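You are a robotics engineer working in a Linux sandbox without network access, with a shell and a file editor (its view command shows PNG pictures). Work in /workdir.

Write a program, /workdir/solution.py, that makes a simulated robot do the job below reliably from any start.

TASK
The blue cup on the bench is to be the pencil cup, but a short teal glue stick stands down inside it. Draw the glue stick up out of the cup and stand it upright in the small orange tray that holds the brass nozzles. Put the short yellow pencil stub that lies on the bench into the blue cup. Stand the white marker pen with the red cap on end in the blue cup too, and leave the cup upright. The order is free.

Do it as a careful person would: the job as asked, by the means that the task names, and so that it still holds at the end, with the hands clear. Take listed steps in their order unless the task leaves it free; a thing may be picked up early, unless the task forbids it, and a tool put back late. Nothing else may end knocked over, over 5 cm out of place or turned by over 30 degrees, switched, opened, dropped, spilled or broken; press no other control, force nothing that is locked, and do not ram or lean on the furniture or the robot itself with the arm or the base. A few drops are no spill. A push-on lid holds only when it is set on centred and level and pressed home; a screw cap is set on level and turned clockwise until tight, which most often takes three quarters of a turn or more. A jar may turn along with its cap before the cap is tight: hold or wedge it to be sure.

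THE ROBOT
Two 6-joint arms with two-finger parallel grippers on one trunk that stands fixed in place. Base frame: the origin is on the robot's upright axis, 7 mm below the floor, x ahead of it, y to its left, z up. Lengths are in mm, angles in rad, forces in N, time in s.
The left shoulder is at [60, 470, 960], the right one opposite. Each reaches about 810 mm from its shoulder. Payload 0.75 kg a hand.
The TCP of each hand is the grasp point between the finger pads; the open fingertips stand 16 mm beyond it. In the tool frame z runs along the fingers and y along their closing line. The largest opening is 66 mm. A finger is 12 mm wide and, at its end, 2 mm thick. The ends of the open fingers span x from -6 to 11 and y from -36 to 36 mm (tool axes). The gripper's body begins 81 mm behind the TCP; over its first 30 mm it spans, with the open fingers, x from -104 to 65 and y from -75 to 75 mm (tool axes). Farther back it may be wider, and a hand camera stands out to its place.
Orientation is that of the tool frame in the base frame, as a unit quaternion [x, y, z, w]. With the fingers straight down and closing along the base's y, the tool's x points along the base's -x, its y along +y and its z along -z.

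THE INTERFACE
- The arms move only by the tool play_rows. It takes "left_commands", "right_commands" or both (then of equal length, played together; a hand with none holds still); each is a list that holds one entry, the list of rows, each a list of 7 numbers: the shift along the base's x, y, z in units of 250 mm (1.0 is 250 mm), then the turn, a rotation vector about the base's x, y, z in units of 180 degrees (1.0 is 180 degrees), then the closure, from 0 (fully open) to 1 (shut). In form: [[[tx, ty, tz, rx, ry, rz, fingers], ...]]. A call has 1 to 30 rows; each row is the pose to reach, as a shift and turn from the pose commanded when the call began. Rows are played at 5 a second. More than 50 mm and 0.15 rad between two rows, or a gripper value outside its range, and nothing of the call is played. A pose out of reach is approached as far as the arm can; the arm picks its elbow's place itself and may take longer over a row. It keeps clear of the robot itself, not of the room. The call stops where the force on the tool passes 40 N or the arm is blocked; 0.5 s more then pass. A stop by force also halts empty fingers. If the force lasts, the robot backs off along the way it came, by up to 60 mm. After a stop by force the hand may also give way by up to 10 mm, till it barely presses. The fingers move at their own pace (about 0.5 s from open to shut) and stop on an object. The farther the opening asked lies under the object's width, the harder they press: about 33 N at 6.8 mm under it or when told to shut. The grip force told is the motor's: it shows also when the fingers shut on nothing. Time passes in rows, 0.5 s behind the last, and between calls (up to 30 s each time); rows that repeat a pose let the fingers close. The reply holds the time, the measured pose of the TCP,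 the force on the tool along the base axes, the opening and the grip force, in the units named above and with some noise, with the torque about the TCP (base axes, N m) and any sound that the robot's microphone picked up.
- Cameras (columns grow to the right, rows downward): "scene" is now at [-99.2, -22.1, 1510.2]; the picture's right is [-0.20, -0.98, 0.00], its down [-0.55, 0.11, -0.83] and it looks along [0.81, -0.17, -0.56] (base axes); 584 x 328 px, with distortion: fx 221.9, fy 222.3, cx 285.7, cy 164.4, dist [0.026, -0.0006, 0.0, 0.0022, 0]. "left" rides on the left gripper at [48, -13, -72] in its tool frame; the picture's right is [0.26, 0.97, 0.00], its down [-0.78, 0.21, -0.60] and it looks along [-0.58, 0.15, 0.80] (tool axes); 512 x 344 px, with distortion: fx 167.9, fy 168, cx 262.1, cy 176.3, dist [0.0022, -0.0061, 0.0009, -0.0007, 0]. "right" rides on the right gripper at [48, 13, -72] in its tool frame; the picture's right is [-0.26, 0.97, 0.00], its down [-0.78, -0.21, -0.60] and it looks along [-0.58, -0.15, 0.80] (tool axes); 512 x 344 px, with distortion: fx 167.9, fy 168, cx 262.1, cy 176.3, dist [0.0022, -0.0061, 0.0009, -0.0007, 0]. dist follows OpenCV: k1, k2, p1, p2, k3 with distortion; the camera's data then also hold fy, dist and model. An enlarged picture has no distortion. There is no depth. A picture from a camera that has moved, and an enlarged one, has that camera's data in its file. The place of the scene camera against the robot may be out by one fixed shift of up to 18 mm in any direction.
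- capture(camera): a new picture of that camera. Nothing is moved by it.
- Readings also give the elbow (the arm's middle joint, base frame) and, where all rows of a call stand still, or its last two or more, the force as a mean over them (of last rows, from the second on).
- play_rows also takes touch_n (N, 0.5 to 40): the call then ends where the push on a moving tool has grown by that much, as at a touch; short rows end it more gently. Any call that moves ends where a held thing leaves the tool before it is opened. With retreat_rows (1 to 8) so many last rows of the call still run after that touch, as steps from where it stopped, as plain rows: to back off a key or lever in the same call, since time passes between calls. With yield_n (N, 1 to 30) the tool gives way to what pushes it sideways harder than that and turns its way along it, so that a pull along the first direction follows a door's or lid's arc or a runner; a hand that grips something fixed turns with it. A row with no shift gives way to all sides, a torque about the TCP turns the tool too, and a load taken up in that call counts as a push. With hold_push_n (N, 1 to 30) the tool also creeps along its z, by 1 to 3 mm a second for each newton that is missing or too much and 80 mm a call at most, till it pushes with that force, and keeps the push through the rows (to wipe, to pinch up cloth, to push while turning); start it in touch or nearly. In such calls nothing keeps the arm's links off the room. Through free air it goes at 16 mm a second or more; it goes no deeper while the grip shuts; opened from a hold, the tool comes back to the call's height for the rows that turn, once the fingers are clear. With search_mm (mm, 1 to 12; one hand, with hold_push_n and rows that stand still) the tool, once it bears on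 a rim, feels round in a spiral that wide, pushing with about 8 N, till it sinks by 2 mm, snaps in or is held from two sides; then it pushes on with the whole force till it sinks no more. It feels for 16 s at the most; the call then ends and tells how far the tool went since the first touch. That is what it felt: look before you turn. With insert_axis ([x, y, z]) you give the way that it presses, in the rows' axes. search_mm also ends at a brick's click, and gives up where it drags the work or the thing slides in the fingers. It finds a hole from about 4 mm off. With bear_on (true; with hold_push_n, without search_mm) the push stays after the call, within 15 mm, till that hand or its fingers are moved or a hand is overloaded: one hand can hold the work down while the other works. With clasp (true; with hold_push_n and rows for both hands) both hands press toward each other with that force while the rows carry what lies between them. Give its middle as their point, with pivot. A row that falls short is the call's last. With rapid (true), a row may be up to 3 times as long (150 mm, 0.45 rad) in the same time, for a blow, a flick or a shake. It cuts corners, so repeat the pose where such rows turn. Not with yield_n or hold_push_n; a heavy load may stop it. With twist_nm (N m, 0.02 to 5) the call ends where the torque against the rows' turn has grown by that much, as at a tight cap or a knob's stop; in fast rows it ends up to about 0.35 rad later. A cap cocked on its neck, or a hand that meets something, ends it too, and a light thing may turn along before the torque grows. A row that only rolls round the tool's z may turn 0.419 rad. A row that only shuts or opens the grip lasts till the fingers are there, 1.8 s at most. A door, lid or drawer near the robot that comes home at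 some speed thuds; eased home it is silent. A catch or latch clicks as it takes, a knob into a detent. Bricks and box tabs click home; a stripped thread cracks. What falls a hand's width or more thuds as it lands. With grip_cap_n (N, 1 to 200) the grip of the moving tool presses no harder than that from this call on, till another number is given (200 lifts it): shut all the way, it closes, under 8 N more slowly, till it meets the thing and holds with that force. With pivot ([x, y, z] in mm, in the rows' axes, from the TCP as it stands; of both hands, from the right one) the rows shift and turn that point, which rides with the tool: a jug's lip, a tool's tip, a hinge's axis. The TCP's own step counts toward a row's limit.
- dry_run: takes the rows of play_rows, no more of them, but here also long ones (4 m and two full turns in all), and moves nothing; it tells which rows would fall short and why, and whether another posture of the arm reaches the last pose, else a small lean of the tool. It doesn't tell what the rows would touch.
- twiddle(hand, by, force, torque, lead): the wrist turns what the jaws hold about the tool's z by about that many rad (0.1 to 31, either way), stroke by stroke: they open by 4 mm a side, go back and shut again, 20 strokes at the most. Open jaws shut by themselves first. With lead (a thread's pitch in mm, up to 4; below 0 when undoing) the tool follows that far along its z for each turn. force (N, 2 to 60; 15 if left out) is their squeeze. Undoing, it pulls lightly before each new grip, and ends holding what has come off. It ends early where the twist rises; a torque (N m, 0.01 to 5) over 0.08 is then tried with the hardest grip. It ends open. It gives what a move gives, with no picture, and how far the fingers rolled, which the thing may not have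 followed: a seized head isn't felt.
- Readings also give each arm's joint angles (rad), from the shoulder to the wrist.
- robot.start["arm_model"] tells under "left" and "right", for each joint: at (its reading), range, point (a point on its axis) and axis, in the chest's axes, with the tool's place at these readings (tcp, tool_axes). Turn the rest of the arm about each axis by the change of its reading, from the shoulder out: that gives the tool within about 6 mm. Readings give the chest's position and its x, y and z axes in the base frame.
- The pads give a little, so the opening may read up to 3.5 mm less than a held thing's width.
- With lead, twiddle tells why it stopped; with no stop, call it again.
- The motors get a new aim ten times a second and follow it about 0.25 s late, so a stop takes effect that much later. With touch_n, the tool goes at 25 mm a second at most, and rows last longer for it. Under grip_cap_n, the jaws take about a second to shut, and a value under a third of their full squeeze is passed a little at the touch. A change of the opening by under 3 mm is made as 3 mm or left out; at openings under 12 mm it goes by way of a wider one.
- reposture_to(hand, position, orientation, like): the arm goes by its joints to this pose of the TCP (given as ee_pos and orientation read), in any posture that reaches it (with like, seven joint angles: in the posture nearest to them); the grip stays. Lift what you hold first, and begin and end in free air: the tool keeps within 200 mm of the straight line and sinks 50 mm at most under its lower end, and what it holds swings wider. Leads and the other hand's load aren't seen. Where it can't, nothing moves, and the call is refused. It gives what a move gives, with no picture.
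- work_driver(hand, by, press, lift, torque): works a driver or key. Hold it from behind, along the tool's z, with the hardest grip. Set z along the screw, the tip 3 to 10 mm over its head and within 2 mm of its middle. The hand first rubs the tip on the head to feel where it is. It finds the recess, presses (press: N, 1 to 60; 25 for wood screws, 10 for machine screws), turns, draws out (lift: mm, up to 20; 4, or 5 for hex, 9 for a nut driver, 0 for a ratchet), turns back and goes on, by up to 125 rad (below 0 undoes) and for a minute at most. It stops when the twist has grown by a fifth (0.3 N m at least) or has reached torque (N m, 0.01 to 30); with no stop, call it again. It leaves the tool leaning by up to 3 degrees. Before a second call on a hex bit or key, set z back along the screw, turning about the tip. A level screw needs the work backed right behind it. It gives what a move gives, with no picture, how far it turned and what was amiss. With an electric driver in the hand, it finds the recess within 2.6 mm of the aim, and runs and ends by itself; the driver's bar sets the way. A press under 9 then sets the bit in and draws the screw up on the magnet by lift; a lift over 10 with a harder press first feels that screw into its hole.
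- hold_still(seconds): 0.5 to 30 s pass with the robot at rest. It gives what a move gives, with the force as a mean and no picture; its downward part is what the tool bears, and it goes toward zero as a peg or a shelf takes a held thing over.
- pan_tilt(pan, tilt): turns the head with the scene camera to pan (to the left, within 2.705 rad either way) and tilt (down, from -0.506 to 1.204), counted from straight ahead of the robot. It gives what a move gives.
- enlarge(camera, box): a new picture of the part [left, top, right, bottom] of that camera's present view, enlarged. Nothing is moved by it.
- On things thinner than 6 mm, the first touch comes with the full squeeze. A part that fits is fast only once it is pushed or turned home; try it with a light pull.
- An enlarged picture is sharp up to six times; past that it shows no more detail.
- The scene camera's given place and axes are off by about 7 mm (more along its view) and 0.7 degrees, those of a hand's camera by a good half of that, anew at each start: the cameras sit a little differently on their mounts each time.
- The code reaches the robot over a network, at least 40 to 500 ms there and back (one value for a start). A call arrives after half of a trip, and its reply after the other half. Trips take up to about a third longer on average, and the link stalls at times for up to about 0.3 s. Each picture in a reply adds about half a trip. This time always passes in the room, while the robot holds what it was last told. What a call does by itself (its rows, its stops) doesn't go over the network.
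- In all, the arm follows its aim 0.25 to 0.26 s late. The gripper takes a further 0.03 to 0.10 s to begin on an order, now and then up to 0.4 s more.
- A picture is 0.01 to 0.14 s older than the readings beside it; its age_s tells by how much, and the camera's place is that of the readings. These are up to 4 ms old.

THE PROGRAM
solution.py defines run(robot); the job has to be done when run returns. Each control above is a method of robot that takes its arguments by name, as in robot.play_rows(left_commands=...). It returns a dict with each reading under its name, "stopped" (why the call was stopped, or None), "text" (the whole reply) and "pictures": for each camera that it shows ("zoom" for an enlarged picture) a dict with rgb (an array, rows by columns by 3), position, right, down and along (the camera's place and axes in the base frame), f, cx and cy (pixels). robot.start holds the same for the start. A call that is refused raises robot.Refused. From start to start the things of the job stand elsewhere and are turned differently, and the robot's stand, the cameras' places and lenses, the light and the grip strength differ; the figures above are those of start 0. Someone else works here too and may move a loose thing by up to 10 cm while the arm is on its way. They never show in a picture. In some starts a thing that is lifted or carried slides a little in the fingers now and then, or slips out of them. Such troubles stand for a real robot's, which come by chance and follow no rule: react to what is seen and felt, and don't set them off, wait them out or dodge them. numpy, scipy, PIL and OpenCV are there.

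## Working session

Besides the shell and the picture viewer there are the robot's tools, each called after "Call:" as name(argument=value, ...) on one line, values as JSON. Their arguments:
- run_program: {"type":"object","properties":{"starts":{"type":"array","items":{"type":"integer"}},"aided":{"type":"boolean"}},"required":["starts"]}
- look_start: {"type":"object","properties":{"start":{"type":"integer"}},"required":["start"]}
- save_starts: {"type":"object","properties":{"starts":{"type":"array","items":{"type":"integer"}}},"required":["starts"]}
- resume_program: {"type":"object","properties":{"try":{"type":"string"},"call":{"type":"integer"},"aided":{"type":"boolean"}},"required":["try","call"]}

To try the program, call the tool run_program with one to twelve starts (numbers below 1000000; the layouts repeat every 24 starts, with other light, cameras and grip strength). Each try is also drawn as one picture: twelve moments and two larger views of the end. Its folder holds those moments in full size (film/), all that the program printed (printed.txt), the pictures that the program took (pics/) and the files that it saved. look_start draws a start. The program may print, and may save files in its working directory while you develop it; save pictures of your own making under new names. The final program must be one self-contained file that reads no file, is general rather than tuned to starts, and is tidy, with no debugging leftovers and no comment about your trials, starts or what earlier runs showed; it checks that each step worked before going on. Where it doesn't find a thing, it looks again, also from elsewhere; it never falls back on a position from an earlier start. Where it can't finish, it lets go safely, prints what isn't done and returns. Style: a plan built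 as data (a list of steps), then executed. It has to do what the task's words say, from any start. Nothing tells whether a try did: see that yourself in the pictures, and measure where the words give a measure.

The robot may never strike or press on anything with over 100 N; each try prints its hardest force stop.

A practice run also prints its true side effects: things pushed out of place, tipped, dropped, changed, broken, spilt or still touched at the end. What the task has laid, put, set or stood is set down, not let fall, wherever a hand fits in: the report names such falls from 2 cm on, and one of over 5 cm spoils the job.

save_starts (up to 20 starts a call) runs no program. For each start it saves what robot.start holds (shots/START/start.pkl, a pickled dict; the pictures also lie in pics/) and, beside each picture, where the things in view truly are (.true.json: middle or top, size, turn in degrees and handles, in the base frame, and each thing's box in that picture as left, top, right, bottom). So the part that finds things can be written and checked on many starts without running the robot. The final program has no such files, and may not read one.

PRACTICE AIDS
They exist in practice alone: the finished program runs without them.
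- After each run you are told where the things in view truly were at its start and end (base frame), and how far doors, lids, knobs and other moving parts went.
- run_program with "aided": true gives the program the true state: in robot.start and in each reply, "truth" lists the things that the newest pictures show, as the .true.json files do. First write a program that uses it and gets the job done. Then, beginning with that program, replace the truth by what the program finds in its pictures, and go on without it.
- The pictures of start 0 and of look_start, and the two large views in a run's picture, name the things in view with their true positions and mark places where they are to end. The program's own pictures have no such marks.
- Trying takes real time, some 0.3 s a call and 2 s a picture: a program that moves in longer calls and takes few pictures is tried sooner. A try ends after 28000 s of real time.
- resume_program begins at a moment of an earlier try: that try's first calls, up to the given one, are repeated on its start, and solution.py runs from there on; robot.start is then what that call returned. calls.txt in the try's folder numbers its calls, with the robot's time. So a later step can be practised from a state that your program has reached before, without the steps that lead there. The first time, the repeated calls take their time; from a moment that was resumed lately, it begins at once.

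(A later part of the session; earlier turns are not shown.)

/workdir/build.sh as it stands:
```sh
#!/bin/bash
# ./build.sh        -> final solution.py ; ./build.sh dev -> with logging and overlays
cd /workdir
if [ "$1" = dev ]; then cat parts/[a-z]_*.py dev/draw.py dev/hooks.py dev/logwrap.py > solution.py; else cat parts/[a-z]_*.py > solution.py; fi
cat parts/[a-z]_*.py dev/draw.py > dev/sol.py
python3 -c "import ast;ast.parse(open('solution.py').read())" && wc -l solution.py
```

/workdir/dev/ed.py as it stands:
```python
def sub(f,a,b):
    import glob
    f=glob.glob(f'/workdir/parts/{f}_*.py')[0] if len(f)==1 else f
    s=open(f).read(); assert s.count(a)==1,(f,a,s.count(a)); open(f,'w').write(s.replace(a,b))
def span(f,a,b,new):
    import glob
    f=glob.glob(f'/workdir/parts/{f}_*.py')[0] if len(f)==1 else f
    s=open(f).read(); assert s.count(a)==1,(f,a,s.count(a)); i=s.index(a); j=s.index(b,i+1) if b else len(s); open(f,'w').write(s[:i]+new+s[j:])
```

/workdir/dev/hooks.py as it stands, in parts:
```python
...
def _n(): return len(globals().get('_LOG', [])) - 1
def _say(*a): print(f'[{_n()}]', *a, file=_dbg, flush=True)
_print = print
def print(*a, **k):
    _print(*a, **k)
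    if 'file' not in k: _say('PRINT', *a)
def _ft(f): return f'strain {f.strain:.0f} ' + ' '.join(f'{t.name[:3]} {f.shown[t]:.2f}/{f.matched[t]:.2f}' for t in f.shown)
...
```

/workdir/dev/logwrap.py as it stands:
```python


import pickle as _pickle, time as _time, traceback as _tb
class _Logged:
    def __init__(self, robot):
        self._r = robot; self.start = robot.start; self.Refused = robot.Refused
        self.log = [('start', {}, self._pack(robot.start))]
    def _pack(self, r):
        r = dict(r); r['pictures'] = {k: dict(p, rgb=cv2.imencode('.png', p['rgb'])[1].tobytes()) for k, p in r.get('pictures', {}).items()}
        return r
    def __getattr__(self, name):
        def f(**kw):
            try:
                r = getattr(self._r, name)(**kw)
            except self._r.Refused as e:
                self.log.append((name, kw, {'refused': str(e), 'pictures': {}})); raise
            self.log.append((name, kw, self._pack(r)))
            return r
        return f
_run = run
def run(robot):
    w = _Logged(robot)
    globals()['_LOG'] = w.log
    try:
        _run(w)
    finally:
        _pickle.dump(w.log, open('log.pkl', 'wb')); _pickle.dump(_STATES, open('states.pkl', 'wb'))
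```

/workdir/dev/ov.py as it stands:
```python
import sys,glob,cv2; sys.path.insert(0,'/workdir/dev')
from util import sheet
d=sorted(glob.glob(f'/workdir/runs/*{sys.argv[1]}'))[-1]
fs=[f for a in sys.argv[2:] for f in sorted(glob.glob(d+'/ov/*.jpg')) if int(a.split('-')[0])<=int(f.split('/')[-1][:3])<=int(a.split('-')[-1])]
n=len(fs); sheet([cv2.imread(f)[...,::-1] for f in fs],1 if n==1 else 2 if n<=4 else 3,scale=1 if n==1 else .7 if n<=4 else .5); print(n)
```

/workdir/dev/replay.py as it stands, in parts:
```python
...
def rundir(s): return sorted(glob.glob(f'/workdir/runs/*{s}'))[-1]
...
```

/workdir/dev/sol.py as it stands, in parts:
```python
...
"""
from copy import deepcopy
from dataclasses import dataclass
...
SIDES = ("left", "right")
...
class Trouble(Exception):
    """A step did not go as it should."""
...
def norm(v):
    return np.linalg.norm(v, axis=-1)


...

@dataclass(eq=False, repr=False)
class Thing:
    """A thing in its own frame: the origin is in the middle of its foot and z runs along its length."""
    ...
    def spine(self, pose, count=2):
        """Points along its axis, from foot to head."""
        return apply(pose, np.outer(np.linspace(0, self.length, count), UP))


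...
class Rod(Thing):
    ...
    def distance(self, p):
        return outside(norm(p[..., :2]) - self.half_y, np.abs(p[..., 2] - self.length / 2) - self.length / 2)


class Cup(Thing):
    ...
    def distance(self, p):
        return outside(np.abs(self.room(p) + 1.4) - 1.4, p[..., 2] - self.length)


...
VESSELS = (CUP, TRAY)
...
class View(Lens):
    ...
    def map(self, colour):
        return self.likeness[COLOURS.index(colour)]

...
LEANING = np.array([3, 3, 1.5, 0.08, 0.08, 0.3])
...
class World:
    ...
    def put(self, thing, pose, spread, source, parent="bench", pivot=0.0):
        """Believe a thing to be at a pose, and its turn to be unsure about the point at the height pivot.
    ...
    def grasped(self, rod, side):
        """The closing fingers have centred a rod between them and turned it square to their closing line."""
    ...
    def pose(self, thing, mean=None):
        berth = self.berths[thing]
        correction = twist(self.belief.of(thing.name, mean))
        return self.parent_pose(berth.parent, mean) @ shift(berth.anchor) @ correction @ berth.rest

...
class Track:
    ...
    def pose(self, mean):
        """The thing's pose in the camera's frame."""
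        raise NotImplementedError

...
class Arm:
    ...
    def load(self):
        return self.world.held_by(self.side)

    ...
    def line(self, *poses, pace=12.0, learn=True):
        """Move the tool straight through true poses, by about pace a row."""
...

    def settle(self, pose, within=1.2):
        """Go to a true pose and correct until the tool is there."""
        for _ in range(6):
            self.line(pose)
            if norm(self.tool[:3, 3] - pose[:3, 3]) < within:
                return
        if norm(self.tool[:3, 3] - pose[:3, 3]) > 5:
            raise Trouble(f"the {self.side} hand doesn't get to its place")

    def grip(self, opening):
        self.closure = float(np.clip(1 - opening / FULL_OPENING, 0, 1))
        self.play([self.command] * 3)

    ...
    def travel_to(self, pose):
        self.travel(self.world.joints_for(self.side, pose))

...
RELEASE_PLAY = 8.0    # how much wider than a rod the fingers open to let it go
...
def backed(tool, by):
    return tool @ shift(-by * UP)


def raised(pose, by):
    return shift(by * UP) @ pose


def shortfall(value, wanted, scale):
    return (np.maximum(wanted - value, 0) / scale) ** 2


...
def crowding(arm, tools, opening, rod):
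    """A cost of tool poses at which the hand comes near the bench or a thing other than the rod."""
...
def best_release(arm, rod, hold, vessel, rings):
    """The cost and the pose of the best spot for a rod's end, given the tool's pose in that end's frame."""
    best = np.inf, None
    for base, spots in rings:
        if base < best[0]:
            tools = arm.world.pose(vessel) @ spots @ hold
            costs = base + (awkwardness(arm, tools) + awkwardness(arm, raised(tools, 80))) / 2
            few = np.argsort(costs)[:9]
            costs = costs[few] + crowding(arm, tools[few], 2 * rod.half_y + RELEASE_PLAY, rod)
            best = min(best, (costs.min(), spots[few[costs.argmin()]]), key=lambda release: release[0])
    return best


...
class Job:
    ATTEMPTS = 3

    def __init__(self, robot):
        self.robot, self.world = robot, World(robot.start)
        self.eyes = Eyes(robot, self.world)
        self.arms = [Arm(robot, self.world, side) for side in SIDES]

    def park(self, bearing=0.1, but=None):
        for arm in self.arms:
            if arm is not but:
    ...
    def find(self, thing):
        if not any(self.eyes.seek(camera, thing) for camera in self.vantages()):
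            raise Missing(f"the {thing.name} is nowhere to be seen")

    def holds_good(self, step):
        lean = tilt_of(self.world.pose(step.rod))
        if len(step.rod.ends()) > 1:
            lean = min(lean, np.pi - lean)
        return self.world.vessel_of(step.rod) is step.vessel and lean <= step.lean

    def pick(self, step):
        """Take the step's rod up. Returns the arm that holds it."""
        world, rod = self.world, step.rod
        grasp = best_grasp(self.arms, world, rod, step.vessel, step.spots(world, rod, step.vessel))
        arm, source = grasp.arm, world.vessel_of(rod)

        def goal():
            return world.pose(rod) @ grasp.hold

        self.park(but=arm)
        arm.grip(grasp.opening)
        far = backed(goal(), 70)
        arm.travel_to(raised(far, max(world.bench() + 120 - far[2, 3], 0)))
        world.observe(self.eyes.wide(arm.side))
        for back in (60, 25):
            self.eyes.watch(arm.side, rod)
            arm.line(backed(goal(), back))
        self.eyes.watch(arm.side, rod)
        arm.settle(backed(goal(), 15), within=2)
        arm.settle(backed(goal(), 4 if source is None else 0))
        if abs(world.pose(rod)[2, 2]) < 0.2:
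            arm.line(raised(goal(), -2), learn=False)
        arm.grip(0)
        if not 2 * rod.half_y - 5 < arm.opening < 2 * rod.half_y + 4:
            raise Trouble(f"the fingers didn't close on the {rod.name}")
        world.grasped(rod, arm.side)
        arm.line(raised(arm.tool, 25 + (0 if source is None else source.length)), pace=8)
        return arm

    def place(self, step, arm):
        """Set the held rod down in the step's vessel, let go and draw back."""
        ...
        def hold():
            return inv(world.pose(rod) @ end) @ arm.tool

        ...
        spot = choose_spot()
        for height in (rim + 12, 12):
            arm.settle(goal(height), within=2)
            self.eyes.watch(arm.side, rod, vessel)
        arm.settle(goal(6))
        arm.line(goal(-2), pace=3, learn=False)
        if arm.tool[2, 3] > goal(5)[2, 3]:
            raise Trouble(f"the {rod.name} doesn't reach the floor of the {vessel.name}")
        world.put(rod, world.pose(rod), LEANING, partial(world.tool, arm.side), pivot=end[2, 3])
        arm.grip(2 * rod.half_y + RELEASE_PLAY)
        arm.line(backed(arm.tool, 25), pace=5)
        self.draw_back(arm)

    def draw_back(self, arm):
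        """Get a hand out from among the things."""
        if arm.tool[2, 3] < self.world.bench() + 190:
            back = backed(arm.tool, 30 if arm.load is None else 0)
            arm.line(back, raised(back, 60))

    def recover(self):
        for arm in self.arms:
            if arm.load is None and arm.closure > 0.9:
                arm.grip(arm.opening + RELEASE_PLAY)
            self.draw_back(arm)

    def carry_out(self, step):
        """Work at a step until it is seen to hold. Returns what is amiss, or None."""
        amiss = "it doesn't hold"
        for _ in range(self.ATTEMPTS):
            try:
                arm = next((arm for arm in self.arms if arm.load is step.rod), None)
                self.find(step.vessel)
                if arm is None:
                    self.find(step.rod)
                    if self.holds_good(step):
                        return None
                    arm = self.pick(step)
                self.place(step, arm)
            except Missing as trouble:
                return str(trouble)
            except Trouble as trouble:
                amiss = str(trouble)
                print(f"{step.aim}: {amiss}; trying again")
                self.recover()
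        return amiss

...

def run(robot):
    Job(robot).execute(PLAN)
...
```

View /workdir/runs/011_start4/film.png

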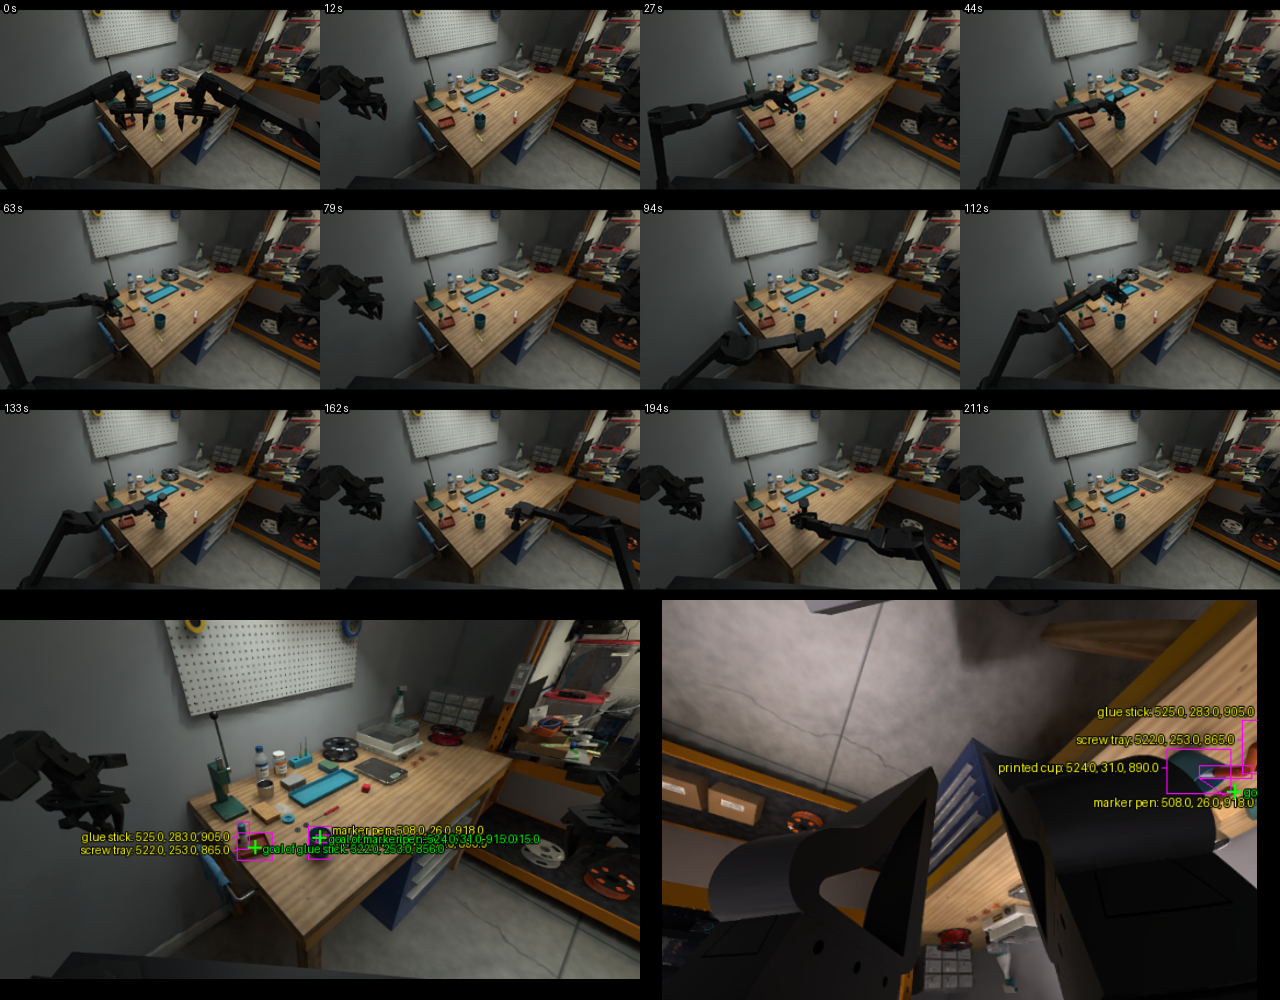

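```bash
cd /workdir; tail -n +28 runs/011_start4/dbg.txt | cut -c1-150
```

```text
[35]  line left [524.3  24.2 947.3] miss [ 1.   0.5 -2.4]
[36]  line left [523.6  24.4 946.5] miss [ 0.3  0.7 -3.2]
[37]  line left [523.1  24.5 951.5] miss [-0.2  0.8  1.8]
[38]  line left [523.7  22.9 952.8] miss [ 0.4 -0.7  3.1]
[39]  line left [522.   23.8 947.7] miss [-1.3  0.2 -2. ]
[40] grip left 0 -> 23.8
[41]  line left [ 521.8   23.1 1045.6] miss [-0.4 -1.1 -2. ]
[42]  travel left [525.6 277.1 998.3] [0.25, 0.18, 1.72, 0.56, 0.78, -1.06]
[43] obs scene strain 1 tra 1.00/1.00 cup 0.68/1.00 glu 0.60/1.00 pen 0.53/1.00 bench 856.2
[44] obs left strain 4 tra 0.37/0.95 cup 0.45/1.00 glu 0.77/0.98 pen 1.00/0.83 bench 853.5
[45]  line left [526.4 280.5 978.1] miss [-1.8  0.5  1.6]
[46]  line left [528.9 279.4 976.9] miss [ 0.7 -0.6  0.5]
[47] obs scene strain 0 tra 0.93/1.00 cup 0.58/1.00 glu 0.63/0.97 pen 0.48/1.00 bench 853.5
[48] obs left strain 1 tra 0.40/1.00 cup 0.32/1.00 glu 0.77/1.00 pen 0.97/0.91 bench 853.0
[49]  line left [528.2 280.  954.3] miss [ 0.  -0.6  0.3]
[50] obs scene strain 0 tra 0.93/1.00 cup 0.48/1.00 glu 0.62/0.92 pen 0.43/1.00 bench 853.0
[51] obs left strain 1 tra 0.52/0.94 glu 0.77/0.74 pen 1.00/0.83 bench 853.6
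[52]  line left [528.  281.6 948.4] miss [-1.   0.9 -0. ]
[53]  line left [530.  281.3 949.2] miss [1.  0.7 0.8]
[54]  line left [529.  280.  948.2] miss [ 0.  -0.6 -0.2]
[55]  line left [528.8 279.6 944.5] miss [-0.2 -1.   4.1]
[56] grip left 32.6 -> 32.5
[57]  line left [517.1 293.  957.7] miss [-0.6  0.  -2.2]
[58]  line left [ 505.3  309.1 1040.4] miss [-0.   0.8 -0.3]
[59]  travel left [ 279.6  441.3 1137.4] [0.1, -0.49, 1.8, 0.0, 1.75, 0.0]
[60] obs scene strain 0 tra 0.93/0.98 cup 0.12/1.00 glu 1.00/0.90 bench 853.6
[61] obs scene strain 0 tra 0.93/1.00 glu 1.00/0.92 bench 853.6
[61] PRINT stand the glue stick in the tray: done
[62] obs scene strain 0 tra 0.37/1.00 cup 1.00/1.00 pen 0.42/1.00 bench 853.6
[63] obs scene strain 0 cup 0.37/1.00 pen 1.00/0.92 bench 853.6
[63] GRASP pencil stub left 4.4 35.0 slant -35
[64] grip left 35.0 -> 35.6
[66]  travel left [359.4 -12.9 971. ] [1.23, 0.92, 0.52, -0.68, 1.77, -1.45]
[67] obs left strain 1 cup 0.55/0.97 mar 1.00/0.92 pen 1.00/0.87 bench 853.0
[68] obs scene strain 0  bench 853.0
[69] obs left strain 1 cup 0.42/1.00 pen 1.00/1.00 bench 853.2
[70]  line left [364.5 -10.6 911.7] miss [-2.  -0.7 -4.7]
[71] obs scene strain 0  bench 853.2
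[72] obs left strain 0 cup 0.27/1.00 pen 1.00/1.00 bench 853.3
[73]  line left [383.2   2.5 885.8] miss [-1.   3.1 -2.1]
[74] obs scene strain 0  bench 853.3
[75] obs left strain 0 cup 0.20/1.00 pen 1.00/1.00 bench 853.4
[76]  line left [389.8   1.9 884.6] miss [ 0.7 -0.1  4.7]
[77]  line left [389.6   3.3 880.1] miss [0.4 1.3 0.2]
[78]  line left [394.9   6.  870.8] miss [ 0.2  1.  -0.1]
[79]  line left [395.2   6.2 869.9] miss [-1.6  0.2  4.2]
[80] grip left 0 -> 12.0
[81]  line left [394.9   7.6 885.9] miss [-0.4  1.1 -8.1]
[83]  travel left [ 539.7   14.  1049.3] [0.79, 0.72, 0.73, -0.11, 1.07, 0.04]
[84] obs scene strain 0 tra 0.93/0.98 cup 1.00/1.00 glu 0.57/0.74 mar 1.00/0.92 pen 0.43/0.96 bench 853.4
[85] obs left strain 1 cup 0.30/1.00 mar 1.00/0.92 pen 0.73/1.00 bench 853.5
[86]  line left [ 539.7   15.9 1012.2] miss [ 0.9 -0.1  3.3]
[87]  line left [ 540.8   15.7 1013.9] miss [ 1.9 -0.3  4.9]
[88]  line left [ 540.3   15.9 1011. ] miss [ 1.4 -0.1  2. ]
[89]  line left [ 538.3   14.9 1013.5] miss [-0.5 -1.1  4.6]
[90]  line left [ 538.4   14.7 1010.8] miss [-0.4 -1.3  1.8]
[91]  line left [ 538.5   14.8 1009.4] miss [-0.3 -1.2  0.4]
[92] obs scene strain 0 tra 0.62/1.00 cup 0.95/1.00 glu 0.22/0.85 mar 0.53/0.91 pen 0.37/1.00 bench 853.4
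[93] obs left strain 0 cup 0.38/1.00 mar 0.63/0.97 pen 0.73/1.00 bench 853.4
[94]  line left [540.6  17.5 945.1] miss [2.3 1.3 2.1]
[95]  line left [537.5  15.3 942.3] miss [-0.7 -1.  -0.8]
[96] obs scene strain 0 tra 0.22/0.92 cup 0.52/1.00 bench 853.4
[97] obs left strain 1 cup 0.45/1.00 pen 0.72/0.98 bench 853.3
[98]  line left [538.7  15.1 939.6] miss [-1.1 -0.1  3.8]
[99]  line left [539.9  14.7 936.5] miss [ 0.1 -0.5  0.7]
[100]  line left [541.6  15.8 930.4] miss [1.8 0.6 2.6]
[101] grip left 21.0 -> 21.0
[102]  line left [529.4  26.  944.9] miss [ 0.1 -0.2 -1.9]
[103]  line left [ 516.    38.4 1028.3] miss [ 0.3  0.7 -0.6]
[105]  travel left [ 278.4  439.2 1135. ] [0.1, -0.49, 1.8, 0.0, 1.75, 0.0]
[106] obs scene strain 3 tra 0.37/1.00 cup 1.00/1.00 pen 0.63/0.82 bench 853.5
[107] obs scene strain 0 cup 1.00/1.00 pen 0.63/0.87 bench 853.5
[107] PRINT put the pencil stub into the cup: done
[108] obs scene strain 0 tra 0.37/1.00 cup 1.00/1.00 pen 0.63/0.82 bench 853.5
[109] obs scene strain 0 mar 1.00/0.82 bench 853.4
[109] GRASP marker pen right 0.7 40.0 slant 30
[110] grip right 40.0 -> 40.0
[112]  travel right [ 557.7 -203.5  974.5] [0.63, 0.51, 1.21, -0.45, 1.11, -2.11]
[113] obs right strain 3 mar 1.00/0.97 bench 853.4
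[114] obs scene strain 0  bench 853.4
[115] obs right strain 0 mar 1.00/0.97 bench 853.3
[116]  line right [ 561.6 -206.   920. ] miss [ 0.5 -0.9  0.4]
[117] obs scene strain 0  bench 853.3
[118] obs right strain 3 mar 0.92/0.96 bench 852.6
[119]  line right [ 580.4 -207.3  887.4] miss [ 0.2 -1.1 -1.1]
[120] obs scene strain 0  bench 852.6
[121] obs right strain 1 mar 0.87/1.00 bench 852.4
[122]  line right [ 585.9 -207.1  880. ] miss [-0.4 -0.7  0.3]
[123]  line right [ 591.9 -208.2  869.8] miss [ 0.2 -0.3 -0.4]
[124]  line right [ 593.1 -207.6  869.5] miss [-0.5  0.8  4.7]
[125] grip right 0 -> 19.3
[126]  line right [ 593.9 -209.   888.1] miss [-0.8 -0.3 -5.9]
[128]  travel right [ 509.4   35.3 1075.3] [1.01, 0.68, 0.86, -0.83, 0.87, 0.95]
[129] obs scene strain 0 tra 0.93/1.00 cup 0.78/1.00 glu 1.00/0.93 pen 0.53/0.62 bench 852.5
[130] obs right strain 2 mar 0.65/0.82 bench 852.5
[131]  line right [ 506.1   35.9 1042.5] miss [-1.3  3.6 -1.5]
[132]  line right [ 509.3   30.2 1041.7] miss [ 1.9 -2.1 -2.3]
[133]  line right [ 507.8   32.  1048. ] miss [ 0.4 -0.3  4.1]
[134]  line right [ 506.4   32.2 1043.6] miss [-1.  -0.1 -0.4]
[135] obs scene strain 0 tra 0.93/1.00 cup 0.57/1.00 glu 1.00/0.88 bench 852.5
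[136] obs right strain 2 cup 0.15/1.00 glu 0.12/1.00 mar 0.63/0.79 pen 0.28/0.94 bench 852.9
[137]  line right [507.3  31.9 980.4] miss [ 1.2 -1.2  1.3]
[138]  line right [504.7  34.  976.9] miss [-1.3  0.9 -2.2]
[139]  line right [507.2  34.1 978.9] miss [ 1.1  1.  -0.2]
[140] obs scene strain 0 tra 0.60/1.00 cup 0.10/1.00 bench 852.9
[141] obs right strain 1 tra 0.20/1.00 cup 0.45/1.00 glu 0.12/0.86 mar 0.42/0.72 pen 0.42/0.92 bench 852.8
[142]  line right [506.1  33.9 974.1] miss [-0.7  0.4  0.3]
[143]  line right [506.4  33.2 966.8] miss [-0.4 -0.3  1.1]
[144] grip right 26.0 -> 26.3
[145]  line right [486.2  24.3 975.4] miss [ 0.7 -1.2 -2. ]
[146]  line right [ 460.8   15.9 1049.3] miss [-0.3  0.6  0.1]
[148]  travel right [ 279.5 -443.7 1132.4] [0.1, -0.49, 1.8, 0.0, 1.75, 0.0]
[149] obs scene strain 0 tra 0.37/1.00 cup 0.93/1.00 mar 0.62/0.00 pen 0.62/0.00 bench 852.8
[150] obs scene strain 0 tra 0.50/1.00 cup 0.93/1.00 mar 0.63/0.00 pen 0.62/0.00 bench 852.8
[153] obs scene strain 0 tra 0.70/1.00 cup 1.00/1.00 glu 0.62/0.86 pen 0.62/0.00 bench 852.8
[153] adopt marker pen True strain 1 mar 0.63/0.89 [547.5  43.9 869.1] tilt 38
[153] PRINT stand the marker pen in the cup: done
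```

```bash
cd /workdir; python3 dev/ov.py 011_start4 97 121 130 136 141 153; cat > /tmp/v.py <<'E'
import sys; sys.path.insert(0,'/workdir/dev')
from replay import *
L=load(rundir(sys.argv[1]))
for i in map(int,sys.argv[3:]):
    for t in L[i][2].get('truth',[]):
        if any(k in t['name'] for k in sys.argv[2].split(',')) and 'centre' in t: print(i,t['name'],t['centre'],t.get('yaw'),t.get('tilt'),t.get('foot_top_z'))
E
cp /tmp/v.py dev/tr.py; python3 dev/tr.py 011_start4 marker,cup,pencil 129 135 140 141 149
```

```text
6
129 carpenter pencil [540.0, 19.0, 892.0] 48.0 70 [862.0, 923.0]
129 printed cup [524.0, 30.0, 890.0] -132.0 0 [853.0, 928.0]
129 marker pen [510.0, 35.0, 1038.0] 106.0 90 [970.0, 1106.0]
135 carpenter pencil [540.0, 19.0, 892.0] 48.0 70 [862.0, 923.0]
135 printed cup [524.0, 30.0, 890.0] -132.0 0 [853.0, 928.0]
135 marker pen [506.0, 33.0, 1007.0] -39.0 90 [940.0, 1075.0]
140 carpenter pencil [540.0, 19.0, 892.0] 48.0 70 [862.0, 923.0]
140 printed cup [524.0, 30.0, 890.0] -132.0 0 [853.0, 928.0]
140 marker pen [510.0, 37.0, 942.0] -146.0 92 [874.0, 1010.0]
140 steel cup [838.0, 281.0, 883.0] -134.0 0 [853.0, 913.0]
141 carpenter pencil [540.0, 19.0, 892.0] 48.0 70 [862.0, 923.0]
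141 printed cup [524.0, 30.0, 890.0] -132.0 0 [853.0, 928.0]
141 marker pen [510.0, 37.0, 942.0] -146.0 92 [874.0, 1010.0]
141 steel cup [838.0, 281.0, 883.0] -134.0 0 [853.0, 913.0]
149 carpenter pencil [540.0, 19.0, 892.0] 47.0 70 [862.0, 923.0]
149 printed cup [524.0, 31.0, 890.0] -133.0 0 [853.0, 928.0]
149 marker pen [508.0, 26.0, 918.0] -163.0 124 [858.0, 979.0]
```

View /tmp/a.png

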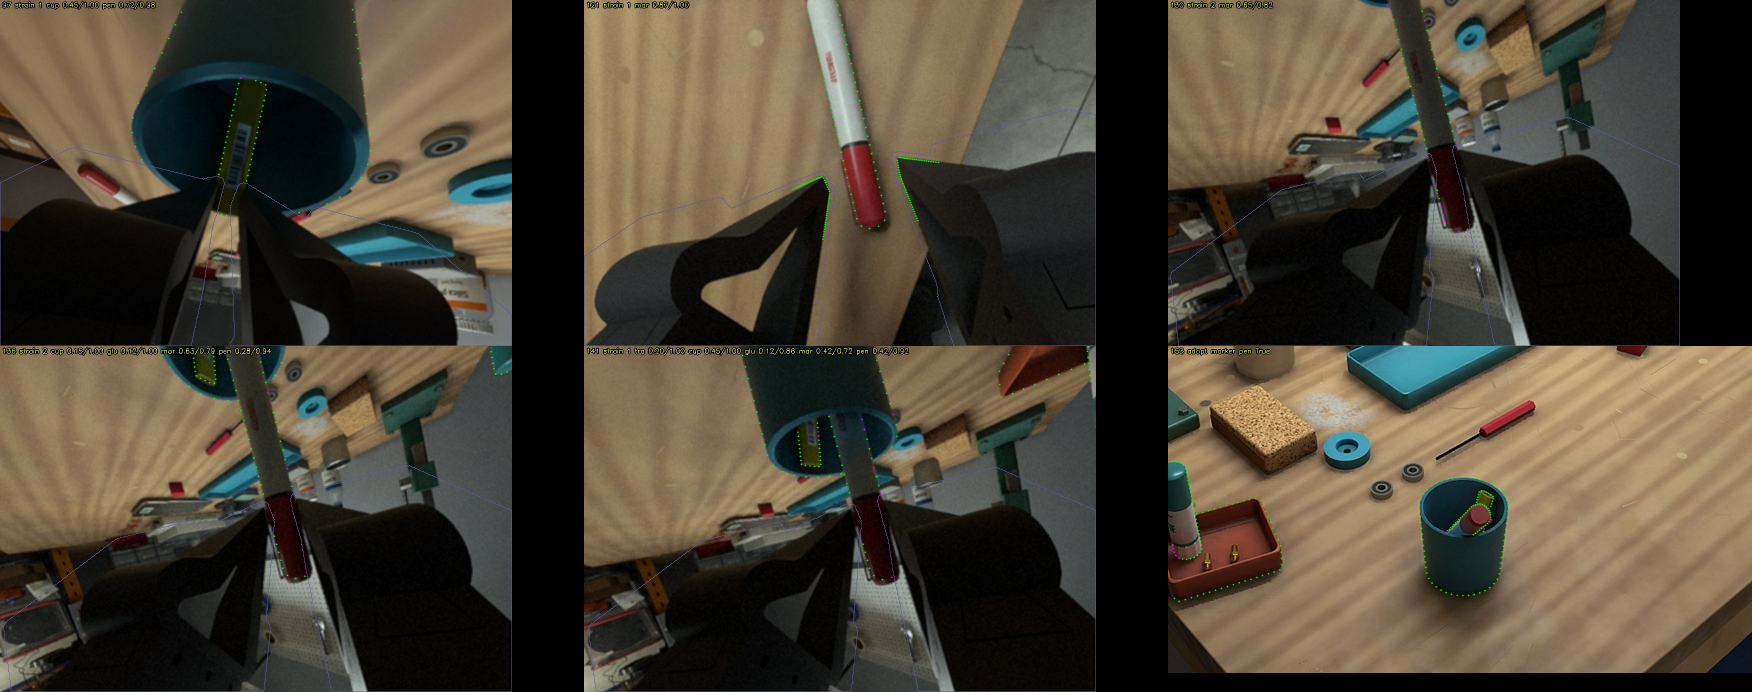

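```bash
cd /workdir; cat > /tmp/e.py <<'E'
import sys; sys.path.insert(0,'/workdir/dev')
from ed import *
span('e','    def settle(','    def grip(','''    def settle(self, pose, within=1.3):
        """Go to a true pose and correct until the tool is there. Its height may be three times as far out."""
        for _ in range(5):
            self.line(pose)
            miss = norm((self.tool - pose)[:3, 3] / [1, 1, 3])
            if miss < within:
                return
        if miss > 4:
            raise Trouble(f"the {self.side} hand doesn't get to its place")

''')
sub('h','ATTEMPTS = 3','ATTEMPTS = 6')
sub('h','''for side in SIDES]

    def park''','''for side in SIDES]
        self.taken_at = None    # the tool's pose at the last grasp

    def park''')
sub('h','''        world.grasped(rod, arm.side)
''','''        world.grasped(rod, arm.side)
        self.taken_at = arm.tool
''')
span('h','        world.put(rod, world.pose(rod), LEANING','    def draw_back','''        self.let_go(arm, pivot=end[2, 3], roomy=rod.length > vessel.length)

    def let_go(self, arm, pivot=0.0, roomy=False):
        """Ease the fingers off the held rod, wider where there is room, and take the hand away."""
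        world, rod = self.world, arm.load
        world.put(rod, world.pose(rod), LEANING, partial(world.tool, arm.side), pivot=pivot)
        for play in (RELEASE_PLAY, 3 * RELEASE_PLAY)[:1 + roomy]:
            arm.grip(2 * rod.half_y + play)
        arm.line(backed(arm.tool, 25), pace=5)
        self.draw_back(arm)

    def put_back(self):
        """Set a rod that is still in a hand down where it was taken."""
        for arm in self.arms:
            if arm.load is not None:
                arm.travel_to(raised(self.taken_at, 100))
                arm.line(self.taken_at, pace=6, learn=False)
                self.let_go(arm)

''')
span('h','    def carry_out','def run(','''    def attempt(self, step):
        """Look whether a step holds and, if it doesn't, have one go at it. True only if it was seen to hold."""
        self.find(step.vessel)
        arm = next((arm for arm in self.arms if arm.load is step.rod), None)
        if arm is None:
            self.find(step.rod)
            if self.holds_good(step):
                return True
            arm = self.pick(step)
        self.place(step, arm)
        return False

    def carry_out(self, step):
        """Work at a step until it is seen to hold. Returns what is amiss, or None."""
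        for _ in range(self.ATTEMPTS):
            try:
                if self.attempt(step):
                    return None
                amiss = Trouble("it wasn't seen to hold")
            except (Trouble, self.robot.Refused) as trouble:
                amiss = trouble
                print(f"{step.aim}: {trouble}")
                with suppress(Trouble, self.robot.Refused):
                    self.recover()
            if isinstance(amiss, Missing):
                break
        with suppress(Trouble, self.robot.Refused):
            self.put_back()
        return amiss

    def execute(self, plan):
        """Do the steps, then see again to those whose rod stands out of its vessel and so may have been upset."""
        for thing in (*VESSELS, *(step.rod for step in plan)):
            with suppress(Trouble, self.robot.Refused):
                self.find(thing)
        amiss = {step: self.carry_out(step) for step in plan}
        for step in plan:
            if amiss[step] is None and step.rod.length > step.vessel.length:
                amiss[step] = self.carry_out(step)
        with suppress(Trouble, self.robot.Refused):
            self.park()
        for step in plan:
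            print(f"{step.aim}: " + ("done" if amiss[step] is None else f"NOT done, {amiss[step]}"))


''')
sub('h','@dataclass\nclass Step','@dataclass(frozen=True)\nclass Step')
sub('h','ATTEMPTS = 6','ATTEMPTS = 8')
sub('a','from copy import','from contextlib import suppress\nfrom copy import')
sub('g','''            costs = costs[few] + crowding(arm, tools[few], 2 * rod.half_y + RELEASE_PLAY, rod)
''','''            gaps = arm.world.distance(rod.spine(arm.world.pose(vessel) @ spots[few], 12), [rod, vessel]).min(axis=1)
            costs = (costs[few] + crowding(arm, tools[few], 2 * rod.half_y + RELEASE_PLAY, rod)
                     + shortfall(gaps, rod.half_y, 0.7))
''')
sub('/workdir/dev/hooks.py','''    _print(*a, **k)
    if 'file' not in k: _say('PRINT', *a)''','''    if 'file' in k: return _print(*a, **k)
    _say('PRINT', *a)
    if not a[0].endswith(': done'): _print(_n(), a[0].split()[2][:3] + ':' + a[0].split(':', 1)[1])''')
E
python3 /tmp/e.py; ./build.sh dev
```

```text
1530 solution.py
```

Call:
run_program(starts=[0,1,2,3,5,6,7,8], aided=true)

```text
start 0: the program ran to its end; ended at 686 s after 358 calls; force stops 1, the hardest at 40 N; side effects: none; picture: runs/012_start0/film.png
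truly, at the start (base frame, mm): glue stick middle [531.0, 19.0, 925.0], turned -132.0 degrees; screw tray top [539.0, 292.0, 870.0], turned 125.0 degrees; carpenter pencil middle [502.0, 121.0, 871.0], turned -121.0 degrees; printed cup middle [531.0, 19.0, 905.0], turned -132.0 degrees; marker pen middle [629.0, -151.0, 876.0], turned 36.0 degrees; screw tray middle [539.0, 292.0, 880.0], turned 125.0 degrees; ball bearing middle [627.0, 108.0, 871.0], turned -132.0 degrees
truly, at the end (base frame, mm): glue stick middle [530.0, 18.0, 925.0], turned -133.0 degrees; screw tray top [539.0, 292.0, 870.0], turned 125.0 degrees; carpenter pencil middle [451.0, 121.0, 871.0], turned -123.0 degrees; printed cup middle [531.0, 19.0, 905.0], turned -133.0 degrees; marker pen middle [648.0, -190.0, 875.0], turned 49.0 degrees; brass nozzle middle [538.0, 307.0, 875.0], turned 115.0 degrees; screw tray middle [539.0, 292.0, 880.0], turned 125.0 degrees; brass nozzle middle [553.0, 286.0, 875.0], turned 115.0 degrees; press ram middle [713.0, 395.0, 1030.0], slid to -0.0 (shut 0.0, open 62.0)
truly, parts that move: press ram slides from 0 (shut) to 62 (open) mm: -0 at the start, -0 to -0 on the way, -0 at the end; press lever turns from 0 (shut) to 110 (open) degrees: -0 at the start, -0 to -0 on the way, -0 at the end
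27 glu: the glue stick is not where it was
38 glu: the glue stick is not where it was
49 glu: the glue stick is not where it was
60 glu: the glue stick is not where it was
71 glu: the glue stick is not where it was
82 glu: the glue stick is not where it was
93 glu: the glue stick is not where it was
104 glu: the glue stick is not where it was
121 pen: the pencil stub is not where it was
144 pen: the fingers didn't close on the pencil stub
166 pen: the fingers didn't close on the pencil stub
193 pen: the fingers didn't close on the pencil stub
215 pen: the fingers didn't close on the pencil stub
237 pen: the fingers didn't close on the pencil stub
263 pen: the fingers didn't close on the pencil stub
285 pen: the fingers didn't close on the pencil stub
319 mar: the right hand doesn't get to its place
331 mar: the right hand doesn't get to its place
338 mar: the hand can't bring the marker pen into the cup
341 mar: the hand can't bring the marker pen into the cup
343 mar: the hand can't bring the marker pen into the cup
345 mar: the hand can't bring the marker pen into the cup
347 mar: the hand can't bring the marker pen into the cup
349 mar: the hand can't bring the marker pen into the cup
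358 glu: NOT done, the glue stick is not where it was
358 pen: NOT done, the fingers didn't close on the pencil stub
358 mar: NOT done, the hand can't bring the marker pen into the cup

start 1: the program ran to its end; ended at 298 s after 228 calls; force stops 0; side effects: none; picture: runs/012_start1/film.png
truly, at the start (base frame, mm): glue stick middle [525.0, -45.0, 915.0], turned -131.0 degrees; screw tray top [496.0, 184.0, 861.0], turned -123.0 degrees; carpenter pencil middle [398.0, 53.0, 861.0], turned -53.0 degrees; printed cup middle [525.0, -45.0, 896.0], turned -131.0 degrees; marker pen middle [646.0, -197.0, 867.0], turned 117.0 degrees; screw tray middle [496.0, 184.0, 870.0], turned -123.0 degrees; ball bearing middle [618.0, 47.0, 861.0], turned -131.0 degrees
truly, at the end (base frame, mm): glue stick middle [527.0, -39.0, 915.0], turned -130.0 degrees; screw tray top [498.0, 185.0, 861.0], turned -123.0 degrees; carpenter pencil middle [398.0, 53.0, 861.0], turned -53.0 degrees; printed cup middle [525.0, -45.0, 896.0], turned -131.0 degrees; marker pen middle [528.0, -63.0, 935.0], turned 48.0 degrees; brass nozzle middle [499.0, 199.0, 866.0], turned -133.0 degrees; brass nozzle middle [485.0, 179.0, 866.0], turned -133.0 degrees; screw tray middle [498.0, 185.0, 870.0], turned -123.0 degrees; press ram middle [695.0, 337.0, 1021.0], slid to -0.0 (shut 0.0, open 62.0)
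truly, parts that move: press ram slides from 0 (shut) to 62 (open) mm: -0 at the start, -0 to -0 on the way, -0 at the end; press lever turns from 0 (shut) to 110 (open) degrees: -0 at the start, -0 to -0 on the way, -0 at the end
49 glu: the tray is not where it was
64 glu: the tray is not where it was
82 glu: the tray is not where it was
98 glu: the tray is not where it was
116 glu: the tray is not where it was
131 glu: the tray is not where it was
145 glu: the tray is not where it was
159 glu: the tray is not where it was
171 pen: no hand gets at the pencil stub
173 pen: no hand gets at the pencil stub
175 pen: no hand gets at the pencil stub
177 pen: no hand gets at the pencil stub
179 pen: no hand gets at the pencil stub
181 pen: no hand gets at the pencil stub
183 pen: no hand gets at the pencil stub
185 pen: no hand gets at the pencil stub
228 glu: NOT done, the tray is not where it was
228 pen: NOT done, no hand gets at the pencil stub

start 2: the program ran to its end; ended at 177 s after 140 calls; force stops 0; side effects: none; picture: runs/012_start2/film.png
truly, at the start (base frame, mm): glue stick middle [536.0, 27.0, 909.0], turned -132.0 degrees; screw tray top [479.0, 129.0, 855.0], turned -22.0 degrees; carpenter pencil middle [409.0, 172.0, 855.0], turned 140.0 degrees; printed cup middle [536.0, 27.0, 889.0], turned -132.0 degrees; marker pen middle [542.0, -167.0, 861.0], turned 175.0 degrees; screw tray middle [479.0, 129.0, 864.0], turned -22.0 degrees; ball bearing middle [631.0, 116.0, 855.0], turned -132.0 degrees
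truly, at the end (base frame, mm): glue stick middle [459.0, 154.0, 904.0], turned -106.0 degrees; screw tray top [479.0, 129.0, 855.0], turned -22.0 degrees; carpenter pencil middle [550.0, 12.0, 891.0], turned -132.0 degrees; printed cup middle [537.0, 26.0, 889.0], turned -133.0 degrees; marker pen middle [526.0, 33.0, 928.0], turned 66.0 degrees
truly, parts that move: press ram slides from 0 (shut) to 62 (open) mm: -0 at the start, -0 to -0 on the way, -0 at the end; press lever turns from 0 (shut) to 110 (open) degrees: -0 at the start, -0 to -0 on the way, -0 at the end

start 3: the program ran to its end; ended at 241 s after 152 calls; force stops 0; side effects: none; picture: runs/012_start3/film.png
truly, at the start (base frame, mm): glue stick middle [505.0, -32.0, 913.0], turned -137.0 degrees; screw tray top [480.0, 138.0, 858.0], turned 98.0 degrees; carpenter pencil middle [321.0, 11.0, 859.0], turned 19.0 degrees; printed cup middle [505.0, -32.0, 893.0], turned -137.0 degrees; marker pen middle [612.0, -243.0, 864.0], turned -166.0 degrees; screw tray middle [480.0, 138.0, 868.0], turned 98.0 degrees; ball bearing middle [606.0, 50.0, 859.0], turned -137.0 degrees
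truly, at the end (base frame, mm): glue stick middle [467.0, 109.0, 908.0], turned -160.0 degrees; screw tray top [480.0, 138.0, 858.0], turned 98.0 degrees; carpenter pencil middle [519.0, -17.0, 895.0], turned 136.0 degrees; printed cup middle [505.0, -32.0, 893.0], turned -137.0 degrees; marker pen middle [495.0, -40.0, 932.0], turned -4.0 degrees
truly, parts that move: press ram slides from 0 (shut) to 62 (open) mm: -0 at the start, -0 to -0 on the way, -0 at the end; press lever turns from 0 (shut) to 110 (open) degrees: -0 at the start, -0 to -0 on the way, -0 at the end
104 mar: the marker pen is not where it was

start 5: the program ran to its end; ended at 482 s after 364 calls; force stops 0; side effects: none; picture: runs/012_start5/film.png
truly, at the start (base frame, mm): glue stick middle [551.0, 20.0, 919.0], turned -95.0 degrees; screw tray top [407.0, 248.0, 864.0], turned -78.0 degrees; carpenter pencil middle [385.0, 143.0, 865.0], turned -10.0 degrees; printed cup middle [551.0, 20.0, 899.0], turned -95.0 degrees; marker pen middle [638.0, -82.0, 870.0], turned -33.0 degrees; brass nozzle middle [403.0, 234.0, 869.0], turned -88.0 degrees; brass nozzle middle [398.0, 259.0, 869.0], turned -88.0 degrees; screw tray middle [407.0, 248.0, 874.0], turned -78.0 degrees; press ram middle [468.0, 429.0, 1024.0], slid to -0.0 (shut 0.0, open 62.0); press lever middle [509.0, 468.0, 1121.0], turned to -0.0 degrees (shut 0.0, open 110.0); sanding block middle [547.0, 302.0, 876.0], turned -95.0 degrees; ball bearing middle [573.0, 149.0, 865.0], turned -95.0 degrees; printed wheel middle [589.0, 217.0, 867.0], turned -95.0 degrees; ball bearing middle [613.0, 145.0, 865.0], turned -95.0 degrees; cleaning cloth middle [295.0, 295.0, 727.0], its own corners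 [[300.0, 408.0, 648.0], [281.0, 181.0, 656.0], [294.0, 188.0, 656.0], [306.0, 415.0, 663.0]], 9% lying open
truly, at the end (base frame, mm): glue stick middle [422.0, 279.0, 914.0], turned -135.0 degrees; screw tray top [408.0, 248.0, 864.0], turned -78.0 degrees; carpenter pencil middle [385.0, 143.0, 865.0], turned -10.0 degrees; printed cup middle [551.0, 20.0, 899.0], turned -95.0 degrees; marker pen middle [548.0, 21.0, 938.0], turned 161.0 degrees; brass nozzle middle [398.0, 259.0, 869.0], turned -88.0 degrees; brass nozzle middle [403.0, 234.0, 869.0], turned -88.0 degrees; screw tray middle [408.0, 248.0, 874.0], turned -78.0 degrees; press lever middle [509.0, 468.0, 1121.0], turned to -0.0 degrees (shut 0.0, open 110.0); cleaning cloth middle [295.0, 295.0, 727.0], its own corners [[300.0, 408.0, 648.0], [281.0, 181.0, 656.0], [294.0, 188.0, 656.0], [306.0, 415.0, 663.0]], 9% lying open; sanding block middle [547.0, 302.0, 876.0], turned -95.0 degrees; ball bearing middle [573.0, 149.0, 865.0], turned -95.0 degrees
truly, parts that move: press ram slides from 0 (shut) to 62 (open) mm: -0 at the start, -0 to -0 on the way, 0 at the end; press lever turns from 0 (shut) to 110 (open) degrees: -0 at the start, -0 to -0 on the way, -0 at the end
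83 pen: the left hand doesn't get to its place
111 pen: the left hand doesn't get to its place
140 pen: the left hand doesn't get to its place
165 pen: the left hand doesn't get to its place
215 pen: the pencil stub is not where it was
245 pen: the left hand doesn't get to its place
273 pen: the left hand doesn't get to its place
302 pen: the left hand doesn't get to its place
364 pen: NOT done, the left hand doesn't get to its place

start 6: the program ran to its end; ended at 410 s after 211 calls; force stops 0; side effects: none; picture: runs/012_start6/film.png
truly, at the start (base frame, mm): glue stick middle [547.0, 23.0, 927.0], turned -129.0 degrees; screw tray top [538.0, 267.0, 872.0], turned 63.0 degrees; carpenter pencil middle [433.0, 115.0, 873.0], turned -136.0 degrees; printed cup middle [547.0, 23.0, 907.0], turned -129.0 degrees; marker pen middle [567.0, -138.0, 878.0], turned 117.0 degrees; screw tray middle [538.0, 267.0, 882.0], turned 63.0 degrees; ball bearing middle [638.0, 117.0, 873.0], turned -129.0 degrees; ball bearing middle [669.0, 91.0, 873.0], turned -129.0 degrees
truly, at the end (base frame, mm): glue stick middle [510.0, 251.0, 922.0], turned 140.0 degrees; screw tray top [538.0, 267.0, 872.0], turned 63.0 degrees; carpenter pencil middle [563.0, 8.0, 909.0], turned 50.0 degrees; printed cup middle [548.0, 22.0, 907.0], turned -130.0 degrees; marker pen middle [564.0, -141.0, 879.0], turned 117.0 degrees; screw tray middle [538.0, 267.0, 882.0], turned 63.0 degrees; brass nozzle middle [551.0, 274.0, 877.0], turned 53.0 degrees; brass nozzle middle [539.0, 252.0, 877.0], turned 53.0 degrees; press ram middle [709.0, 408.0, 1032.0], slid to -0.0 (shut 0.0, open 62.0)
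truly, parts that move: press ram slides from 0 (shut) to 62 (open) mm: -0 at the start, -0 to -0 on the way, -0 at the end; press lever turns from 0 (shut) to 110 (open) degrees: -0 at the start, -0 to -0 on the way, -0 at the end
70 pen: the pencil stub is not where it was
137 mar: the cup is not where it was
147 mar: the cup is not where it was
155 mar: the cup is not where it was
162 mar: the cup is not where it was
173 mar: the cup is not where it was
184 mar: the cup is not where it was
191 mar: the cup is not where it was
201 mar: the cup is not where it was
211 mar: NOT done, the cup is not where it was

start 7: the program ran to its end; ended at 195 s after 150 calls; force stops 0; side effects: none; picture: runs/012_start7/film.png
truly, at the start (base frame, mm): glue stick middle [541.0, 64.0, 926.0], turned -134.0 degrees; screw tray top [578.0, 307.0, 872.0], turned -125.0 degrees; carpenter pencil middle [478.0, 137.0, 872.0], turned -9.0 degrees; printed cup middle [541.0, 64.0, 906.0], turned -134.0 degrees; marker pen middle [485.0, 5.0, 878.0], turned -33.0 degrees; screw tray middle [578.0, 307.0, 881.0], turned -125.0 degrees; ball bearing middle [639.0, 151.0, 872.0], turned -134.0 degrees
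truly, at the end (base frame, mm): glue stick middle [607.0, 320.0, 921.0], turned -93.0 degrees; screw tray top [578.0, 307.0, 872.0], turned -125.0 degrees; carpenter pencil middle [555.0, 56.0, 907.0], turned -111.0 degrees; printed cup middle [541.0, 64.0, 906.0], turned -134.0 degrees; marker pen middle [523.0, 70.0, 945.0], turned 0.0 degrees; brass nozzle middle [565.0, 302.0, 877.0], turned -135.0 degrees; screw tray middle [578.0, 307.0, 881.0], turned -125.0 degrees
truly, parts that move: press ram slides from 0 (shut) to 62 (open) mm: -0 at the start, -0 to -0 on the way, -0 at the end; press lever turns from 0 (shut) to 110 (open) degrees: -0 at the start, -0 to -0 on the way, -0 at the end
66 pen: the pencil stub is not where it was

start 8: the program ran to its end; ended at 199 s after 138 calls; force stops 0; side effects: none; picture: runs/012_start8/film.png
truly, at the start (base frame, mm): glue stick middle [504.0, -10.0, 926.0], turned -128.0 degrees; screw tray top [450.0, 192.0, 871.0], turned -85.0 degrees; carpenter pencil middle [454.0, -77.0, 872.0], turned 13.0 degrees; printed cup middle [504.0, -10.0, 906.0], turned -128.0 degrees; marker pen middle [511.0, -165.0, 878.0], turned 22.0 degrees; brass nozzle middle [444.0, 179.0, 876.0], turned -95.0 degrees; brass nozzle middle [442.0, 204.0, 876.0], turned -95.0 degrees; screw tray middle [450.0, 192.0, 881.0], turned -85.0 degrees; ball bearing middle [592.0, 86.0, 872.0], turned -128.0 degrees; ball bearing middle [623.0, 61.0, 872.0], turned -128.0 degrees
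truly, at the end (base frame, mm): glue stick middle [466.0, 221.0, 921.0], turned -89.0 degrees; screw tray top [450.0, 192.0, 871.0], turned -85.0 degrees; carpenter pencil middle [517.0, 5.0, 908.0], turned 133.0 degrees; printed cup middle [504.0, -10.0, 906.0], turned -128.0 degrees; marker pen middle [491.0, -22.0, 945.0], turned 148.0 degrees; brass nozzle middle [442.0, 204.0, 877.0], turned -95.0 degrees; press ram middle [657.0, 378.0, 1031.0], slid to -0.0 (shut 0.0, open 62.0); screw tray middle [450.0, 192.0, 881.0], turned -85.0 degrees; brass nozzle middle [444.0, 179.0, 877.0], turned -95.0 degrees; press lever middle [712.0, 389.0, 1129.0], turned to -0.0 degrees (shut 0.0, open 110.0); cleaning cloth middle [439.0, 360.0, 734.0], its own corners [[504.0, 452.0, 656.0], [365.0, 272.0, 663.0], [379.0, 271.0, 664.0], [513.0, 454.0, 670.0]], 9% lying open
truly, parts that move: press ram slides from 0 (shut) to 62 (open) mm: -0 at the start, -0 to -0 on the way, -0 at the end; press lever turns from 0 (shut) to 110 (open) degrees: -0 at the start, -0 to -0 on the way, -0 at the end
```

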